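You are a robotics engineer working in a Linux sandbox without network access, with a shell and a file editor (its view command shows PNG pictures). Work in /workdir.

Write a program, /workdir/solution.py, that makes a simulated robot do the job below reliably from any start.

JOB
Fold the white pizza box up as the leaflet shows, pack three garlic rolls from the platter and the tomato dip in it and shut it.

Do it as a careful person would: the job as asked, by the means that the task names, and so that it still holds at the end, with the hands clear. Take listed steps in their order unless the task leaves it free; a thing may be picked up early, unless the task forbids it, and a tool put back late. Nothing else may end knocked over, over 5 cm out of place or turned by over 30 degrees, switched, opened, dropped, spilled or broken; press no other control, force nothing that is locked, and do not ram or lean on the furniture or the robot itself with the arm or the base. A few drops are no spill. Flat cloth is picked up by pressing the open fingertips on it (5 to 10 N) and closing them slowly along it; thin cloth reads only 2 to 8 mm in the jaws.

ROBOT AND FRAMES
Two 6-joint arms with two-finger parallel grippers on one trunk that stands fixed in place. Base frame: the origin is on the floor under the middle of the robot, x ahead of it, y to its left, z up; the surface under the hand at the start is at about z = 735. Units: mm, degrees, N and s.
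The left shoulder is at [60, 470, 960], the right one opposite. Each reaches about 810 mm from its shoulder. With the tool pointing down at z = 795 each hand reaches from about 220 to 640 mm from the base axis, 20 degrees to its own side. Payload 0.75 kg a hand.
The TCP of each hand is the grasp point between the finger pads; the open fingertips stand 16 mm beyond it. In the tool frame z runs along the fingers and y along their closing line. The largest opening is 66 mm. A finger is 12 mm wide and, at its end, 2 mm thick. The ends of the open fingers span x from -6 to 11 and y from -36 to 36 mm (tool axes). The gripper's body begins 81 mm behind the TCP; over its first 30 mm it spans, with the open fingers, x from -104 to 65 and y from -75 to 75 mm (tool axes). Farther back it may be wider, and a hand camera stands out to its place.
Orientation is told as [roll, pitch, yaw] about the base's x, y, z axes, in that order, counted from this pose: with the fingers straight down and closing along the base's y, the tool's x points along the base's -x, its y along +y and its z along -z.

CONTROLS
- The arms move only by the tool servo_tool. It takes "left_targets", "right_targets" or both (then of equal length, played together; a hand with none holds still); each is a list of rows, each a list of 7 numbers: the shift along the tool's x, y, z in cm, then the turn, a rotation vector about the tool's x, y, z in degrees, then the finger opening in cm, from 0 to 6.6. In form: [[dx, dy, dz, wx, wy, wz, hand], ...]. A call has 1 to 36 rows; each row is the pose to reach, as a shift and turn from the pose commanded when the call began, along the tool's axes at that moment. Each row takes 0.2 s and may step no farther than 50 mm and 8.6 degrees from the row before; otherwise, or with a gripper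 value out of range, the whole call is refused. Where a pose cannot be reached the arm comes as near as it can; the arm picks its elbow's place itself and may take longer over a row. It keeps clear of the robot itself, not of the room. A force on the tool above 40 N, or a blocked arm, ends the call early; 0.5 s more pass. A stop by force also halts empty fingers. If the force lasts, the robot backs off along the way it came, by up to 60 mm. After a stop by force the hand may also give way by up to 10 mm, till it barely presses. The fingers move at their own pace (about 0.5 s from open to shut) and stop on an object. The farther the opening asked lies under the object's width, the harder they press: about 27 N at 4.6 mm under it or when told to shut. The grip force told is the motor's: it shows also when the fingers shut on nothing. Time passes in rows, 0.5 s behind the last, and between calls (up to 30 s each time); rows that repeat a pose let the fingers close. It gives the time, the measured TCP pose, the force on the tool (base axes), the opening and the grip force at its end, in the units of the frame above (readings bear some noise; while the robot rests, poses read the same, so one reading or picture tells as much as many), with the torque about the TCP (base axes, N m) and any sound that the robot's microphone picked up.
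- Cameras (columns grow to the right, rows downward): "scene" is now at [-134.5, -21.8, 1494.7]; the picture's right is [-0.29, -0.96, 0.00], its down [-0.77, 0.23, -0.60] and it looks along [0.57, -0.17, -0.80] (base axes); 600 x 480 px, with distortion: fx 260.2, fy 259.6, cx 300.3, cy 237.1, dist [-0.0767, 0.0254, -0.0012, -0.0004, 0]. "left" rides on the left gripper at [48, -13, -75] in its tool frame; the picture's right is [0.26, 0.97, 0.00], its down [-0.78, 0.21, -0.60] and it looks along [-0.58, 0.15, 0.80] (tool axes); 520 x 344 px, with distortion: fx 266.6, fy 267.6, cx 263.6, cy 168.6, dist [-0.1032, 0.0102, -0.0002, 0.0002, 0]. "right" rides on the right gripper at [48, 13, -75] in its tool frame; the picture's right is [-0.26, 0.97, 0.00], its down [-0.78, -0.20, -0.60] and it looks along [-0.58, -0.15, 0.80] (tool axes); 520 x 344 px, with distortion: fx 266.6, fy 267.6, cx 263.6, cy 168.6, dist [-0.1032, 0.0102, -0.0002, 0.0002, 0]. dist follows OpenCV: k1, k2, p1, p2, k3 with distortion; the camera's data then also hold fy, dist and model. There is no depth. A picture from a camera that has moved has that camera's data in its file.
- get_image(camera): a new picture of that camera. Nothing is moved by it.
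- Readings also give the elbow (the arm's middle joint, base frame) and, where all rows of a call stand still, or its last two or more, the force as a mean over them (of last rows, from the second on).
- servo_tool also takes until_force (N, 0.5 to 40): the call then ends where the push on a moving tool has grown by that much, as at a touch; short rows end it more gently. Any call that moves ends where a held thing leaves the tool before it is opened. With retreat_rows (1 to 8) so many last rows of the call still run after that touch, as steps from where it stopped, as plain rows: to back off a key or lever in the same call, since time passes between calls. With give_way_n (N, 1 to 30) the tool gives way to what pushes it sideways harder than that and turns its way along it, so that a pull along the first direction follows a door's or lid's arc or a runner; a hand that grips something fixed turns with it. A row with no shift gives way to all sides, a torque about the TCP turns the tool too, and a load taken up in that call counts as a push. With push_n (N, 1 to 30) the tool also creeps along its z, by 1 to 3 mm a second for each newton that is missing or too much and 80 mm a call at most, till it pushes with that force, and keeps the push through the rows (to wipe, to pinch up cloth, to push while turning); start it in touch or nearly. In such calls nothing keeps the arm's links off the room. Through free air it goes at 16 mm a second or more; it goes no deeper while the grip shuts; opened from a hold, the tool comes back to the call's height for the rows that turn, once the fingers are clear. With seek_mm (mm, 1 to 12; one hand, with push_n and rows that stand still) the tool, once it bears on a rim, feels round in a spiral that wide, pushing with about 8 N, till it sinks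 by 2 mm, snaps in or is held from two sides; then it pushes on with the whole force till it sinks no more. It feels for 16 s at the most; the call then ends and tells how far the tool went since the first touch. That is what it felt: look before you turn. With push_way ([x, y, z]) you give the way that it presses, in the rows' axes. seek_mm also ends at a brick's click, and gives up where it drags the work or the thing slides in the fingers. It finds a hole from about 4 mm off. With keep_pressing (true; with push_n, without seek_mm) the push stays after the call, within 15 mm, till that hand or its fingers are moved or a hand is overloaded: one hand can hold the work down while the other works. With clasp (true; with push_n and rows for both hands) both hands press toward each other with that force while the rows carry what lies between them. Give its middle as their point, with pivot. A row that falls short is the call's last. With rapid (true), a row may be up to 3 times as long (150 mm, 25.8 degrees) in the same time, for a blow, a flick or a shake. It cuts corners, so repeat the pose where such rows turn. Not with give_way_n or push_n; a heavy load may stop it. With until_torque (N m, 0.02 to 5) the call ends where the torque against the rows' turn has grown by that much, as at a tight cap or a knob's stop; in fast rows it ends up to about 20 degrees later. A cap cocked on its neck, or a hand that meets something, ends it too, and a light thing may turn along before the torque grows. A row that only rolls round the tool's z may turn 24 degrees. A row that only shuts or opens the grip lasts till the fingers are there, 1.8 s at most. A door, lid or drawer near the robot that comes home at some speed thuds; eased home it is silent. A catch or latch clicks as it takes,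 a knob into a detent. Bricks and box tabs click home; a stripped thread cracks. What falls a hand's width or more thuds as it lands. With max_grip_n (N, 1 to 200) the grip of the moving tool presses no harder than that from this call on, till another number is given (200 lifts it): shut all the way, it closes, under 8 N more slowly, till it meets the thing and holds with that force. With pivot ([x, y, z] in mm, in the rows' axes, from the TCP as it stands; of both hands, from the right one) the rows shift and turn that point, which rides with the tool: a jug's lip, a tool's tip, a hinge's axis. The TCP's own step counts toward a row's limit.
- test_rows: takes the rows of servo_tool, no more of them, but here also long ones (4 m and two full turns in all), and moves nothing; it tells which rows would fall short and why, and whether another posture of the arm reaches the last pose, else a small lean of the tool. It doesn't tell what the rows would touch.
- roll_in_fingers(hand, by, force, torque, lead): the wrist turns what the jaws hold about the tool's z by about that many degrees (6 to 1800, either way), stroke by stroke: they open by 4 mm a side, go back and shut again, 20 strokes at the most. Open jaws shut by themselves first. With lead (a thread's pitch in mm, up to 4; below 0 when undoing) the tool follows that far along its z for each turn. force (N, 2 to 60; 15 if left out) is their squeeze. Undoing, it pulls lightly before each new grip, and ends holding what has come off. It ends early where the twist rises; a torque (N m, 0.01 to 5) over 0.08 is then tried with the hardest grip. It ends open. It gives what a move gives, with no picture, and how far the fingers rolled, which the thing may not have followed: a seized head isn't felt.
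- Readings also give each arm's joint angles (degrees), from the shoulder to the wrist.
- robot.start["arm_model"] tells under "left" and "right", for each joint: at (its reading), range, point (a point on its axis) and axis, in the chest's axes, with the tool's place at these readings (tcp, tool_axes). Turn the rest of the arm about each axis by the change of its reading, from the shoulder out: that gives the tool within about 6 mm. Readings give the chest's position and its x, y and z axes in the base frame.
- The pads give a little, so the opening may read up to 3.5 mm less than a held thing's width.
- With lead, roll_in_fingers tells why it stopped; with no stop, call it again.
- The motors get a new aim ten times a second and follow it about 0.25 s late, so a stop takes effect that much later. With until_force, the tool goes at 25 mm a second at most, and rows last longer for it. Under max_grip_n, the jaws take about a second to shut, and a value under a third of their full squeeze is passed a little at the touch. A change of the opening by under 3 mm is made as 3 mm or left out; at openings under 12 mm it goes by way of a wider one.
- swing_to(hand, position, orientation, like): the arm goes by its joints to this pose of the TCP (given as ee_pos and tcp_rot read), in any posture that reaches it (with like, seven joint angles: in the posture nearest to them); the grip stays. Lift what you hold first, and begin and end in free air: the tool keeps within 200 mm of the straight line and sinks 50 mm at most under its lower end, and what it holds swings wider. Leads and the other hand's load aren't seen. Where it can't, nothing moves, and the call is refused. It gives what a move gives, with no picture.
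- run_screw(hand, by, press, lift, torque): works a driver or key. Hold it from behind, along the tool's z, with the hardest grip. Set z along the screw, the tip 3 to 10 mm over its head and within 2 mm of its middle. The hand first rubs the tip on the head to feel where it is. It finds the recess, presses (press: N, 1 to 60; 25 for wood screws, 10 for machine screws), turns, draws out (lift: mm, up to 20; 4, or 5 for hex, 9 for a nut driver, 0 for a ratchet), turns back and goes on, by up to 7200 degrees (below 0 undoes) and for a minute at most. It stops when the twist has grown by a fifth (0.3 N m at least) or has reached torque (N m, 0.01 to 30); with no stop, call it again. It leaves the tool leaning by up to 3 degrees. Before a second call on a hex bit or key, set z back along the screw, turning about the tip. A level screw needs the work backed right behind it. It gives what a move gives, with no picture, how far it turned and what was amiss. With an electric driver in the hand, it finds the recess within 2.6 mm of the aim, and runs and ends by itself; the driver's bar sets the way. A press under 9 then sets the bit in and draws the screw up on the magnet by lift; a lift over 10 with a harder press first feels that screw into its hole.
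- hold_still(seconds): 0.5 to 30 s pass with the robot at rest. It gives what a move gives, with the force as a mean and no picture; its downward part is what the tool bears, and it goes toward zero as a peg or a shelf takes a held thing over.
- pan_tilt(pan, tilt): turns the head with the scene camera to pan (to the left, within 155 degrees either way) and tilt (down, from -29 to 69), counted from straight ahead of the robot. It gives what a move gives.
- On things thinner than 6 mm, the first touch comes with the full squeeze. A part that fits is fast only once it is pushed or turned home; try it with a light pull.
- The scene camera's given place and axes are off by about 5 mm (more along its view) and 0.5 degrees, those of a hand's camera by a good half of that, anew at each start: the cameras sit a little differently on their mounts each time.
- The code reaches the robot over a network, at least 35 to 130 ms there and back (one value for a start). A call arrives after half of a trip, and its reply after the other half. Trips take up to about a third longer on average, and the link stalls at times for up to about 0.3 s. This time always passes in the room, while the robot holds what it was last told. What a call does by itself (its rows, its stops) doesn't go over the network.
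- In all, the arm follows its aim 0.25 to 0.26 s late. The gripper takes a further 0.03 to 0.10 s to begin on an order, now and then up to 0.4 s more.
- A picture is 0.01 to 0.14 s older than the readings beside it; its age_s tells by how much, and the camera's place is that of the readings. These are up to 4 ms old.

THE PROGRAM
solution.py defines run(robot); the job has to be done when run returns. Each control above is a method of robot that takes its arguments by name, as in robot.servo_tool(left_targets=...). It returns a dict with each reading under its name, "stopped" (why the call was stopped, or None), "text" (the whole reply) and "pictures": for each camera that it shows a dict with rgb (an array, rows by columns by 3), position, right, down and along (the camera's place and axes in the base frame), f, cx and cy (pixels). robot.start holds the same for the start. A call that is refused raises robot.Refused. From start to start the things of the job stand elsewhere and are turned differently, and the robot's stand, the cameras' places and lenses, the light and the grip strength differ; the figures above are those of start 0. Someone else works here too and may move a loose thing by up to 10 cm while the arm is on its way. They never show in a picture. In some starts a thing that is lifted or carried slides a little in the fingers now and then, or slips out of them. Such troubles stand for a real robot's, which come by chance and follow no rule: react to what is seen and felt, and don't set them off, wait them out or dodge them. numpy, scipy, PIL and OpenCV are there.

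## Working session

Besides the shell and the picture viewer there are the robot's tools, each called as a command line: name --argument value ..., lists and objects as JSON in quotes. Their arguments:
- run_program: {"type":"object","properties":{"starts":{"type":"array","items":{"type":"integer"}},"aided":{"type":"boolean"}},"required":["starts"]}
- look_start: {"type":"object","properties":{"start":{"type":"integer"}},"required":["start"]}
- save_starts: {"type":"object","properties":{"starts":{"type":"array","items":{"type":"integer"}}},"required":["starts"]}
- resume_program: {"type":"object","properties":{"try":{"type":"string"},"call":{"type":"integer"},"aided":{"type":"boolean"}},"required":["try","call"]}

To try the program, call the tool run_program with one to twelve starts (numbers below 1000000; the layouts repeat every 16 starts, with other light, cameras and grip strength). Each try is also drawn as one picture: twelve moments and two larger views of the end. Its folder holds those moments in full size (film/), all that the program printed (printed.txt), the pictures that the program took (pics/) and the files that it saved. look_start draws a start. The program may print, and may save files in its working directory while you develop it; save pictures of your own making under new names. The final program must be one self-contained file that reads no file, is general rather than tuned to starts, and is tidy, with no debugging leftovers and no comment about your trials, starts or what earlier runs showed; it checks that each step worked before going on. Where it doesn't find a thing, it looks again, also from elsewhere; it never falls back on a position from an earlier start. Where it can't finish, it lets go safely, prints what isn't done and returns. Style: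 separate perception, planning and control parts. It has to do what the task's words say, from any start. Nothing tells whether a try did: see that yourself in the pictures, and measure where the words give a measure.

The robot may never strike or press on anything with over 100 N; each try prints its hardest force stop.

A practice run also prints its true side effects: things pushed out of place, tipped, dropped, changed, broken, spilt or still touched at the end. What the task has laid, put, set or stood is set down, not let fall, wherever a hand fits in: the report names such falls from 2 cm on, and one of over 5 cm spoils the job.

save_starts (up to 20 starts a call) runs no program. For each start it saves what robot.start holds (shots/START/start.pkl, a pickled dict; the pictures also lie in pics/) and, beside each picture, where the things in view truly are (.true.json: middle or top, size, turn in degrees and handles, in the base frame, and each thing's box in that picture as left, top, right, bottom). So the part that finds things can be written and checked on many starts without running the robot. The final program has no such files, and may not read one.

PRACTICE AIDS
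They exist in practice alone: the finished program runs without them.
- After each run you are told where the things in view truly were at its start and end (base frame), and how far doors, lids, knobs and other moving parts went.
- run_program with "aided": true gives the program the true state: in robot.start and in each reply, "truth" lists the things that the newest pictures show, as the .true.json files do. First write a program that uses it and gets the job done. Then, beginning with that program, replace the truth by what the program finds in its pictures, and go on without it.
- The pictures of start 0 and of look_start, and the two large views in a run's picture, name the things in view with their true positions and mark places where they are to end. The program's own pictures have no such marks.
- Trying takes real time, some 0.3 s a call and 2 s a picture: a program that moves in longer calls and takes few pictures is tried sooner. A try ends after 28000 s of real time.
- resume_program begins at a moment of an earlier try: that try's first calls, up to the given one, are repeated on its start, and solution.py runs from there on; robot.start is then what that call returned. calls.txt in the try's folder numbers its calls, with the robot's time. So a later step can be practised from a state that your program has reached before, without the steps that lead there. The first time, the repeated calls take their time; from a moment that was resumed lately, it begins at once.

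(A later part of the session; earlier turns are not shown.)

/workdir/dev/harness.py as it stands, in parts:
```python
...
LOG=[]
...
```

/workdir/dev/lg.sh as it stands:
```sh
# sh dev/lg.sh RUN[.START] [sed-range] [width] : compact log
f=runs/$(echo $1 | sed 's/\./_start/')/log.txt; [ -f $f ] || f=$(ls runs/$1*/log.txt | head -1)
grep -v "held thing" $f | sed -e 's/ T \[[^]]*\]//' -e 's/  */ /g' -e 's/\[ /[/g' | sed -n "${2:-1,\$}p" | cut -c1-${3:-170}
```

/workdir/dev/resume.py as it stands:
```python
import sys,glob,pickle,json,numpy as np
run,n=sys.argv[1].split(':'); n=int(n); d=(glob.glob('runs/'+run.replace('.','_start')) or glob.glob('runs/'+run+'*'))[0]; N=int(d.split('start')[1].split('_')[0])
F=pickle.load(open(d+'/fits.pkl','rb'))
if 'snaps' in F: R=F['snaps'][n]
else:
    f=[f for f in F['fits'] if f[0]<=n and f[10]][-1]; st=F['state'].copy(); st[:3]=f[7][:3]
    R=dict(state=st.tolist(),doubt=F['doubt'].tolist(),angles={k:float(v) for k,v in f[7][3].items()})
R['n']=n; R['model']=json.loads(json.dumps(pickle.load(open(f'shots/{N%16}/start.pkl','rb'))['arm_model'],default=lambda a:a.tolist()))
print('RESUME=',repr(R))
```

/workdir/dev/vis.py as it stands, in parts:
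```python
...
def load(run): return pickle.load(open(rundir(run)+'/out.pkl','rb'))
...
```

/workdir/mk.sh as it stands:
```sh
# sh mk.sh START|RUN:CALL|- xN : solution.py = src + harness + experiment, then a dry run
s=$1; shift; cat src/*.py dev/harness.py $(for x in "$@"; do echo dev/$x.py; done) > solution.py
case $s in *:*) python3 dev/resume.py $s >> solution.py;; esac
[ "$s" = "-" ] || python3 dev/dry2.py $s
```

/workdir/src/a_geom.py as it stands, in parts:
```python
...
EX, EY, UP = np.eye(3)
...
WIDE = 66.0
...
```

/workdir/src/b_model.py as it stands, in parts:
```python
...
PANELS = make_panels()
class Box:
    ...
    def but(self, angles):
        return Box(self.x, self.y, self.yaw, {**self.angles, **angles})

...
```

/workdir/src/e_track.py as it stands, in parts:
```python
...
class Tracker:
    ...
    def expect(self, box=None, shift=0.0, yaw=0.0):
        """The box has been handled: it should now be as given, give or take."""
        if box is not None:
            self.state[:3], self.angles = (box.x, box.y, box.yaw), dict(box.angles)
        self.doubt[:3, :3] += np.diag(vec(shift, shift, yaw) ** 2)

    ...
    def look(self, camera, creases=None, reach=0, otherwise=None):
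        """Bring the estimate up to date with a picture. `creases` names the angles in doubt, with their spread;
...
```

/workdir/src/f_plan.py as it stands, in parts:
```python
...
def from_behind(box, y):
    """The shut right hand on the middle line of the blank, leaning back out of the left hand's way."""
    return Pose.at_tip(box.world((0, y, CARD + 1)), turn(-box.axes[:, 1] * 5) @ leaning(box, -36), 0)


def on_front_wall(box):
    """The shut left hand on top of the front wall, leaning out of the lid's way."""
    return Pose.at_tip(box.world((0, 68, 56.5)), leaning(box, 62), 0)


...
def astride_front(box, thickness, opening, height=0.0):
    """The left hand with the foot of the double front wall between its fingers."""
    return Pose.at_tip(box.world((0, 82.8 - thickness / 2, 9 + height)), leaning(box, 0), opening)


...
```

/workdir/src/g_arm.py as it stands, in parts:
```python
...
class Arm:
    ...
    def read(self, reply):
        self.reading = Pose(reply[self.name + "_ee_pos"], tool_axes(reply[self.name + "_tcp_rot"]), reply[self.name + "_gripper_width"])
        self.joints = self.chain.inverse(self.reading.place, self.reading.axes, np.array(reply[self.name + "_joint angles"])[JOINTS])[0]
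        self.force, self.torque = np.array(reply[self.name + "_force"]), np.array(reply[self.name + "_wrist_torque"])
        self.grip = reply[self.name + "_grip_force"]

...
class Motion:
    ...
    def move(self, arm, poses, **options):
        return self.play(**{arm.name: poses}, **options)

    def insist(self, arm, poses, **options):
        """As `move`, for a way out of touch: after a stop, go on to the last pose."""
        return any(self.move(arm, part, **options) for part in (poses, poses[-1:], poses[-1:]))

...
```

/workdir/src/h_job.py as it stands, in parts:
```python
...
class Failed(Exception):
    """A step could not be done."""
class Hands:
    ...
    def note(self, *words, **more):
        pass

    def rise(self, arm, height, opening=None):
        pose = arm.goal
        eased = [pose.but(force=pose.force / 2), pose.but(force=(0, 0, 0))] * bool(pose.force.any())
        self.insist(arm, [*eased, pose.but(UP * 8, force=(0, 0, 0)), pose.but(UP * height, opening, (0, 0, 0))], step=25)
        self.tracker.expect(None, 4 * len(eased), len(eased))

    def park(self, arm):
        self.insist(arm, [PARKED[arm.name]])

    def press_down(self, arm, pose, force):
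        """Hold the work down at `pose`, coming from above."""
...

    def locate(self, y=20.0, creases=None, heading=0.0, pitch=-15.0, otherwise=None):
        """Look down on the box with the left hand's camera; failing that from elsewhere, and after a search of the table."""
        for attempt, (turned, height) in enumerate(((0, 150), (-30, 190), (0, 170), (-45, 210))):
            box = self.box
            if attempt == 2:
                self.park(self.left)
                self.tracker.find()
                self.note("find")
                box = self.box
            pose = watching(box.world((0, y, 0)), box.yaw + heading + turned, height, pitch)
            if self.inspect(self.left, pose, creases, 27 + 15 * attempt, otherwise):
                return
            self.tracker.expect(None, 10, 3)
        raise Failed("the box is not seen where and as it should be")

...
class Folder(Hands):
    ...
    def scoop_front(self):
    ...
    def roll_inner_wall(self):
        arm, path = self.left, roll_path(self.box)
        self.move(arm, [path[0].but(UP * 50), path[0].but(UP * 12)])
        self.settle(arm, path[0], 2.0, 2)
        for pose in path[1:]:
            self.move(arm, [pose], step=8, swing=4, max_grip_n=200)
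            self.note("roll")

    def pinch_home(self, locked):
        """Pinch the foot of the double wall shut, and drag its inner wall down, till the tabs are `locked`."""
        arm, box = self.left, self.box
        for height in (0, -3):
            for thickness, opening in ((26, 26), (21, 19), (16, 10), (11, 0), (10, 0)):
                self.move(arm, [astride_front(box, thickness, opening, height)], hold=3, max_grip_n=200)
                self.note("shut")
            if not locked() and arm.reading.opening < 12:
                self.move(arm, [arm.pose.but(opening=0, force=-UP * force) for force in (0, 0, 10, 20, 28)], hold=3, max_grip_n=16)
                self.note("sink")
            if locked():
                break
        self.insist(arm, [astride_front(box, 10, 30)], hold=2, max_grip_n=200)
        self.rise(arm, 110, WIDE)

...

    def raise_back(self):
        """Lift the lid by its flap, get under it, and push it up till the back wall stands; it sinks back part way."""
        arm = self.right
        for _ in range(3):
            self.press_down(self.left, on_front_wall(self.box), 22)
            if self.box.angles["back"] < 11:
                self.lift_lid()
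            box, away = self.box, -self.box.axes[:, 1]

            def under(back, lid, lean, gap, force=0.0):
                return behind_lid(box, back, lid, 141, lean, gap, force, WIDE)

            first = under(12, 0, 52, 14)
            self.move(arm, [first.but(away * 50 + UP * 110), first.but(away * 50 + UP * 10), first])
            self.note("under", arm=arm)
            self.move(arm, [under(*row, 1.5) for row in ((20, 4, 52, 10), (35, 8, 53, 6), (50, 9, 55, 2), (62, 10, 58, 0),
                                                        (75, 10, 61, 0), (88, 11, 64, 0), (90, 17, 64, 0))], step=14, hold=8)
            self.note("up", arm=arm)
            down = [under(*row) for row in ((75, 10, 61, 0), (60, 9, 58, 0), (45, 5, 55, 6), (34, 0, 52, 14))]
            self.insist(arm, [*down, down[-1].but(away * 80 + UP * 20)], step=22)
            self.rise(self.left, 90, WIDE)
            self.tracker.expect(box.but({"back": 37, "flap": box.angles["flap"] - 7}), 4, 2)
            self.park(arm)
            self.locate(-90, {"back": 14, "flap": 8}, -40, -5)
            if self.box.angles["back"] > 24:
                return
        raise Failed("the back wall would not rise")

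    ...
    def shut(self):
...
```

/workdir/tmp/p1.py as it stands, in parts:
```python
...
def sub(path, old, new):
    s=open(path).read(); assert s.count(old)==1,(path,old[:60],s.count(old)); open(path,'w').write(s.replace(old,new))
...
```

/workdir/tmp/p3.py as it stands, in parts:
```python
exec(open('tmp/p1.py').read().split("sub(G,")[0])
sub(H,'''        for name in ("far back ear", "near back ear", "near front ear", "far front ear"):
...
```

View /workdir/tmp/a.jpg

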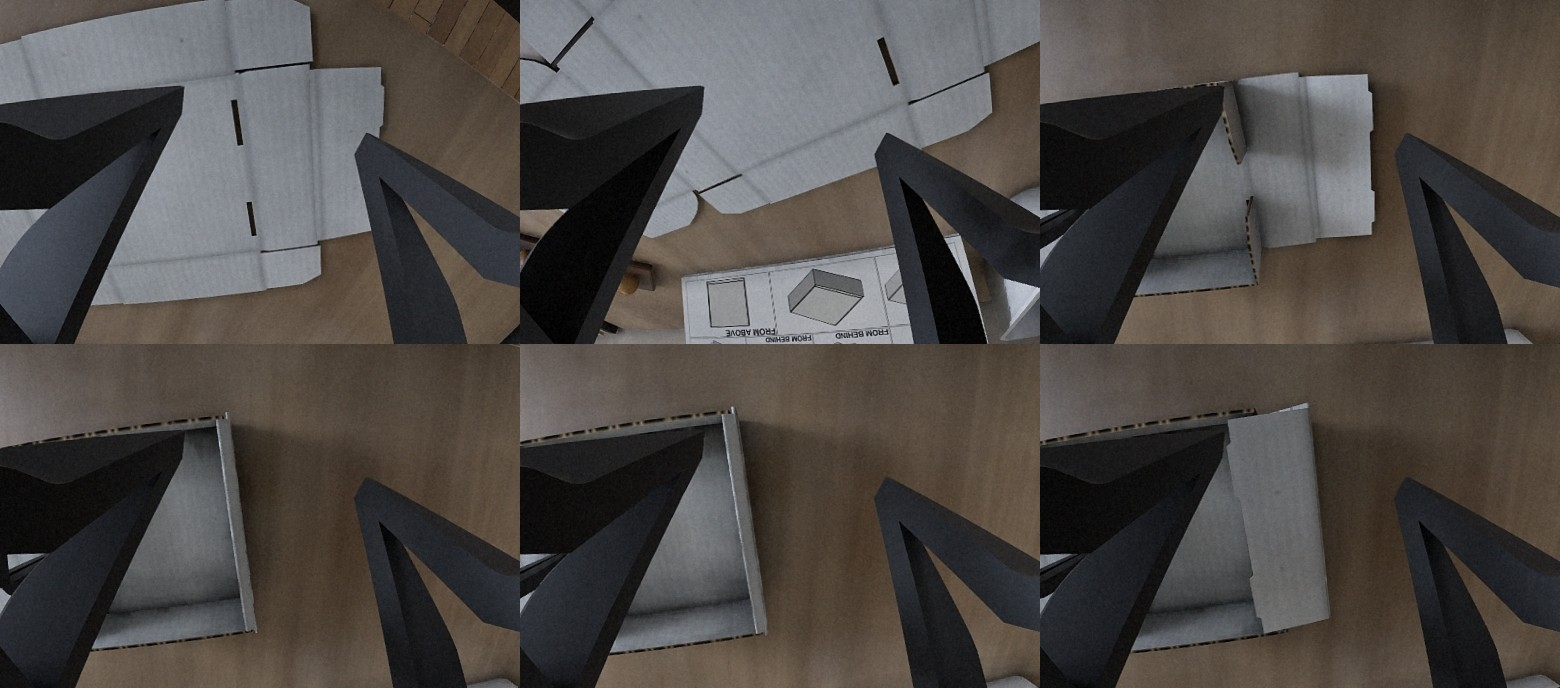

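```bash
cd /workdir; cat > dev/x14.py <<'E'
@guarded
def run(D):
    D.only=['front','top','inner']; arm=D.left; box=D.box
    for g in (10,6,4,3,2):
        D.move(arm,[arm.goal.but(opening=0)],hold=5,max_grip_n=g); D.note('ease %d'%g)
    for f in (4,8,12):
        D.move(arm,[arm.goal.but(opening=0,force=-UP*f)],hold=2,max_grip_n=4); D.note('down %d'%f)
    D.move(arm,[astride_front(box,10,30)],hold=2,max_grip_n=200); D.note('open')
    D.rise(arm,110,WIDE)
    D.press_down(D.left,on_front_wall(D.box),28); D.rise(D.left,70,WIDE); D.note('end')
    print('\n'.join(l[:130] for l in LOG))
E
sh mk.sh 045.45:260 x14 2>&1 | tail -1
```

```text
dry ok 20 calls
```

resume_program --try "045_start45" --call 260 --aided true

```text
start 45: the program ran to its end; ended at 495 s after 14 calls; force stops 0; side effects: pizza box is still touched; picture: runs/046_start45/film.png
truly, at the start (base frame, mm): white pizza box middle [411.0, 253.0, 736.0], turned -149.0 degrees; garlic roll middle [561.0, -308.0, 760.0], turned 132.0 degrees; white pizza box inside top [412.0, 252.0, 738.0], turned -149.0 degrees; garlic roll middle [660.0, -182.0, 760.0], turned 52.0 degrees; garlic roll middle [611.0, -245.0, 760.0], turned 92.0 degrees; tomato dip middle [512.0, -371.0, 760.0], turned 142.0 degrees; white pizza box right back ear middle [374.0, 105.0, 736.0], turned to 0.0 degrees (shut 90.0, open 0.0); white pizza box right side middle [318.0, 197.0, 736.0], turned to -0.0 degrees (shut 90.0, open 0.0); white pizza box back wall middle [467.0, 160.0, 736.0], turned to -0.0 degrees (shut 90.0, open 0.0); white pizza box right lid wing middle [438.0, 19.0, 736.0], turned to 0.0 degrees (shut 90.0, open 0.0); white pizza box right front ear middle [263.0, 289.0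, 736.0], turned to -0.0 degrees (shut 90.0, open 0.0); white pizza box lid middle [520.0, 72.0, 736.0], turned to 0.0 degrees (shut 90.0, open 0.0); white pizza box front wall middle [355.0, 346.0, 736.0], turned to -0.0 degrees (shut 90.0, open 0.0); white pizza box left back ear middle [559.0, 217.0, 736.0], turned to 0.0 degrees (shut 90.0, open 0.0); white pizza box wall top middle [339.0, 371.0, 736.0], turned to -0.0 degrees (shut 90.0, open 0.0); white pizza box left side middle [503.0, 309.0, 736.0], turned to -0.0 degrees (shut 90.0, open 0.0)
truly, at the end (base frame, mm): white pizza box middle [402.0, 185.0, 736.0], turned -171.0 degrees; garlic roll middle [561.0, -308.0, 760.0], turned 132.0 degrees; white pizza box inside top [402.0, 184.0, 738.0], turned -171.0 degrees; garlic roll middle [660.0, -182.0, 760.0], turned 52.0 degrees; garlic roll middle [611.0, -245.0, 760.0], turned 92.0 degrees; white pizza box back wall middle [418.0, 78.0, 736.0], turned to 0.0 degrees (shut 90.0, open 0.0); white pizza box left back ear middle [465.0, 115.0, 763.0], turned to 88.5 degrees (shut 90.0, open 0.0); white pizza box right back ear middle [363.0, 99.0, 762.0], turned to 87.3 degrees (shut 90.0, open 0.0); white pizza box wall top middle [390.0, 263.0, 789.0], turned to 93.5 degrees (shut 90.0, open 0.0); white pizza box left side middle [482.0, 198.0, 763.0], turned to 90.1 degrees (shut 90.0, open 0.0); white pizza box front wall middle [389.0, 266.0, 763.0], turned to 89.5 degrees (shut 90.0, open 0.0); white pizza box right side middle [322.0, 173.0, 763.0], turned to 91.3 degrees (shut 90.0, open 0.0); white pizza box inner wall middle [390.0, 259.0, 763.0], turned to 85.7 degrees (shut 90.0, open 0.0); white pizza box left front ear middle [441.0,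 271.0, 763.0], turned to 89.6 degrees (shut 90.0, open 0.0); white pizza box right front ear middle [339.0, 255.0, 762.0], turned to 89.6 degrees (shut 90.0, open 0.0); white pizza box lid middle [433.0, -24.0, 736.0], turned to -0.0 degrees (shut 90.0, open 0.0)
truly, parts that move: white pizza box right back ear turns from 90 (shut) to 0 (open) degrees: 0 at the start, -78.8 to 161.1 on the way, 87.3 at the end; white pizza box right side turns from 90 (shut) to 0 (open) degrees: -0 at the start, -0 to 161.3 on the way, 91.3 at the end; white pizza box back wall turns from 90 (shut) to 0 (open) degrees: -0 at the start, -1.7 to 1.1 on the way, 0 at the end; white pizza box right lid wing turns from 90 (shut) to 0 (open) degrees: 0 at the start, 0 to 0.6 on the way, 0.5 at the end; white pizza box right front ear turns from 90 (shut) to 0 (open) degrees: -0 at the start, -78.8 to 160.8 on the way, 89.6 at the end; white pizza box lid turns from 90 (shut) to 0 (open) degrees: 0 at the start, 0 to 1.9 on the way, -0 at the end; white pizza box front wall turns from 90 (shut) to 0 (open) degrees: -0 at the start, -0.1 to 90.5 on the way, 89.5 at the end; white pizza box left back ear turns from 90 (shut) to 0 (open) degrees: 0 at the start, -78.9 to 161.9 on the way, 88.5 at the end
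261 474s ease 10 tip [ 1 80 15] F [ 3 -1 -6] T [ 0.1 -0.  -0. ] g 9/10 | (402,185,9) F=90 T=70 I=110
262 476s ease 6 tip [ 1 80 15] F [ 1  0 -6] T [ 0.  -0.1 -0. ] g 9/6 | (402,185,9) F=90 T=70 I=110
263 478s ease 4 tip [ 1 80 15] F [ 1  0 -5] T [-0. -0. -0.] g 9/4 | (402,185,9) F=90 T=72 I=108
264 479s ease 3 tip [ 1 80 15] F [ 1  0 -4] T [ 0. -0. -0.] g 9/4 | (402,185,9) F=90 T=72 I=108
265 481s ease 2 tip [ 1 80 15] F [ 1  0 -5] T [-0.  -0.1 -0.1] g 9/4 | (402,185,9) F=90 T=72 I=108
266 482s down 4 tip [ 1 80 14] F [ 3  0 -1] T [ 0.1 -0.  -0. ] g 9/3 | (402,185,9) F=90 T=74 I=106
267 483s down 8 tip [ 1 80 14] F [ 3 -1  1] T [ 0.  0. -0.] g 9/4 | (402,185,9) F=90 T=77 I=103
268 485s down 12 tip [ 1 80 14] F [ 4 -3  2] T [0.1 0.  0. ] g 9/3 | (402,185,9) F=90 T=78 I=103
269 486s open tip [ 0 80 14] F [2 0 0] T [0. 0. 0.] g 30/0 | (402,185,9) F=90 T=78 I=101
   SOUND 272 heard: click, click
273 493s hold tip [-3 69 54] F [-3  0 30] T [-0.2  0.4 -0. ] g 0/23 | (402,185,9) F=90 T=94 I=86
274 495s end tip [ -4  70 124] F [ 3 -1 -3] T [ 0.1 -0.1  0. ] g 66/0 | (402,185,9) F=90 T=94 I=86
274 495s end tip [ -4  70 124] F [ 3 -1 -3] T [ 0.1 -0.1  0. ] g 66/0 | (402,185,9) F=90 T=94 I=86
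```

```bash
cd /workdir; cat > tmp/p4.py <<'E'
exec(open('tmp/p1.py').read().split("sub(G,")[0])
s=open(H).read()
a=s.index('    def pinch_home(self, locked):'); b=s.index('    def raise_back(self):')
s=s[:a]+'''    def pinch_home(self):
        """Pinch the foot of the double wall shut. Then grip so lightly that the inner wall can slide, and draw its
        tabs down into their slots."""
        arm, box = self.left, self.box
        for height in (0, -3, -5):
            for thickness, opening in ((26, 26), (21, 19), (16, 10), (11, 0), (10, 0)):
                self.move(arm, [astride_front(box, thickness, opening, height)], step=12, hold=3, max_grip_n=200)
                self.note("shut")
            if arm.reading.opening < 11:
                break
        for force in (0, 5, 10, 14):
            self.move(arm, [arm.goal.but(opening=0, force=-UP * force)], hold=4, max_grip_n=4)
            self.note("sink")
        self.insist(arm, [astride_front(box, 10, 30)], hold=2, max_grip_n=200)
        self.rise(arm, 110, WIDE)

    def fold_front(self):
        creases, home = {"front": 18, "top": 15, "inner": 10}, {"front": 90, "top": 91, "inner": 89}
        heard = self.motion.clicks
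        self.locate(110, {"inner": 6}, -20, -20)
        self.press_down(self.right, from_behind(self.box, -47), 26)
        self.tracker.look("left")
        for _ in range(6):
            if self.box.angles["top"] < 25:
                self.scoop_front()
                self.locate(100, creases, -20, -20, reach=0)
                continue
            if self.box.angles["front"] < 80:
                self.roll_inner_wall()
            else:
                self.move(self.left, [astride_front(self.box, 26, 30, height) for height in (110, 65)], hold=1)
            self.pinch_home()
            self.press_down(self.left, on_front_wall(self.box), 28)
            self.rise(self.left, 70, WIDE)
            if self.motion.clicks >= heard + 2:
                break
            self.tracker.expect(self.box.but({"front": 52, "top": 52, "inner": 58}), 2, 1)
            self.locate(80, {name: 6 for name in creases}, -20, -25, home, reach=0)
        else:
            raise Failed("the tabs of the inner wall did not click in")
        self.rise(self.right, 110)
        self.park(self.right)
        self.tracker.expect(self.box.but({**home, **{name: 90 for name in PANELS if "side" in name or "front ear" in name}}), 3, 1)

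'''+s[b:]
open(H,'w').write(s)
sub(H,"heading=0.0, pitch=-15.0, otherwise=None):","heading=0.0, pitch=-15.0, otherwise=None, reach=27):")
sub(H,"creases, 27 + 15 * attempt, otherwise)","creases, reach + 15 * attempt, otherwise)")
E
python3 tmp/p4.py
for r in 045.34 045.39 045.42 045.36 045.46; do sh dev/lg.sh $r | grep -E "STOP|SHORT|REJECT" | cut -c1-150; echo; done
```

```text
 STOP 303 ['<genexpr>:1191', 'insist:1191'] row 2 (left hand): the force on the tool passed its limit at 47 N (th

 STOP 54 ['<genexpr>:1191', 'insist:1191'] row 2 (left hand): the force on the tool passed its limit at 47 N (th
 SHORT 364 ['settle:1199', 'press_over:1465', 'stand_up:1500'] left n: row 1 (row 1: the arm would meet the robot's body; short by 10.0 mm and 1.0 deg
371 691s hover near wing fit 27 0.48 REJECTED d(-4,-4,-0) !Wn=2 | (359,327,1) Wf=100 Wn=34
 SHORT 374 ['stroke:1385', 'ease_up:1450', 'stand_up:1491'] left n: row 6 (row 6: the arm would meet the robot's body; short by 17.0 mm and 2.0 degree
 SHORT 375 ['pressing:1397', 'stroke:1409', 'ease_up:1450'] left n: row 1 (row 1: the arm would meet the robot's body; short by 19.0 mm and 2.0 degree

 STOP 64 ['<genexpr>:1191', 'insist:1191'] row 2 (left hand): the force on the tool passed its limit at 41 N (th

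 STOP 123 ['<genexpr>:1191', 'insist:1191'] row 2 (left hand): the force on the tool passed its limit at 44 N (th
240 450s inspect fit 27 0.43 REJECTED d(-3,4,1) !F=52 !T=48 !I=55 | (392,175,5) F=90 T=80 I=99 Sf=90 Eff=90 Sn=91 Efn=90

 SHORT 377 ['settle:1199', 'press_over:1465', 'stand_up:1500'] left n: row 1 (row 1: the arm would meet the robot's body; short by 10.0 mm and 0.0 deg
```

```bash
cd /workdir; python3 - <<'E'
import pickle,glob,numpy as np
for d in sorted(glob.glob('runs/045_start*')):
    log=pickle.load(open(d+'/out.pkl','rb')); last={}; out=[]
    for i,(name,k,rep,stack) in enumerate(log):
        for t in rep.get('truth',[]):
            if t['name']=='platter':
                c=np.array(t['centre'])
                if 'p' in last and np.abs(c-last['p']).max()>0.5: out.append((i,(c-last['p']).tolist(),stack[:2]))
                last['p']=c
        if rep.get('stopped') and 'left the tool' in rep['stopped'] and any(s.startswith(('put','pick','carry','lift_lid')) for s in stack): out.append((i,'slip',stack[:2]))
    print(d[5:],out)
E
for r in 45 47 34 35 36 37 39 41 42 43 44 46; do echo -n "$r: "; grep -c "" runs/045_start$r/log.txt | tr '\n' ' '; grep -E "^##" runs/045_start$r/log.txt | sed 's/.*t=//' | tr '\n' ' ' ; echo -n " ears: "; sh dev/lg.sh 045.$r | grep -c square | tr '\n' ' '; sh dev/lg.sh 045.$r | sed -n '/^## 4/,/^## 5/p' | grep -m1 "hold" | sed 's/.*| //'; done
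```

```text
045_start34 []
045_start35 []
045_start36 []
045_start37 []
045_start39 []
045_start41 []
045_start42 []
045_start43 []
045_start44 []
045_start45 []
045_start46 [(19, [-2.0, -3.0, 0.0], ['<genexpr>:1191', 'insist:1191'])]
045_start47 []
45: 158 0 16 81 246 403  ears: 4 (403,188,9) I=12 Sf=89 Eff=89 Sn=91 Efn=88
47: 268 0 13 45 298 454 592 838  ears: 4 (401,181,7) I=12 Sf=88 Eff=89 Sn=90 Efn=88
34: 318 0 13 46 214 423 496 859 923 1066  ears: 4 (402,181,11) I=16 Sf=88 Eff=88 Sn=92 Efn=87
35: 297 0 14 53 231 404 503 802 867 1014  ears: 5 (410,188,9) I=12 Sf=90 Eff=89 Sn=92 Efn=88
36: 290 0 14 30 197 369 477 794 858 1003  ears: 5 (393,177,6) I=14 Sf=89 Eff=89 Sn=91 Efn=88
37: 307 0 14 69 235 440 524 809 872 1014  ears: 4 (389,201,10) I=10 Sf=89 Eff=91 Sn=92 Efn=90
39: 309 0 13 49 237 396 494 822 887 1030  ears: 4 (401,190,7) I=12 Sf=90 Eff=90 Sn=90 Efn=90
41: 277 0 13 47 234 409 493 709 774 918  ears: 4 (398,189,6) I=11 Sf=88 Eff=91 Sn=89 Efn=89
42: 295 0 15 52 225 431 535 796 860 1007  ears: 5 (401,177,11) I=13 Sf=90 Eff=89 Sn=92 Efn=88
43: 287 0 13 45 213 383 494 767 832 984  ears: 4 (408,188,5) I=14 Sf=86 Eff=88 Sn=92 Efn=89
44: 287 0 14 63 228 410 486 758 822 966  ears: 5 (398,181,8) I=12 Sf=89 Eff=88 Sn=90 Efn=92
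46: 311 0 14 50 220 413 521 870 936 1087  ears: 4 (399,191,9) I=11 Sf=91 Eff=88 Sn=90 Efn=88
```

```bash
cd /workdir && cat mk.sh && cat dev/strip.py && wc -l src/*.py
```

```text
# sh mk.sh START|RUN:CALL|- xN : solution.py = src + harness + experiment, then a dry run
s=$1; shift; cat src/*.py dev/harness.py $(for x in "$@"; do echo dev/$x.py; done) > solution.py
case $s in *:*) python3 dev/resume.py $s >> solution.py;; esac
[ "$s" = "-" ] || python3 dev/dry2.py $s
import glob,re
s=''.join(open(f).read() for f in sorted(glob.glob('src/*.py')))
s=s.replace('    def note(self, *words, **more):\n        pass\n\n','')
s=re.sub(r'^ *self\.note\(.*\n','',s,flags=re.M)
compile(s,'solution.py','exec'); assert 'note(' not in s
open('solution.py','w').write(s); print(len(s.split('\n')),'lines')
   85 src/a_geom.py
   99 src/b_model.py
  351 src/c_vision.py
   54 src/c_wares.py
  128 src/e_track.py
  264 src/f_plan.py
  220 src/g_arm.py
  650 src/h_job.py
 1851 total
```

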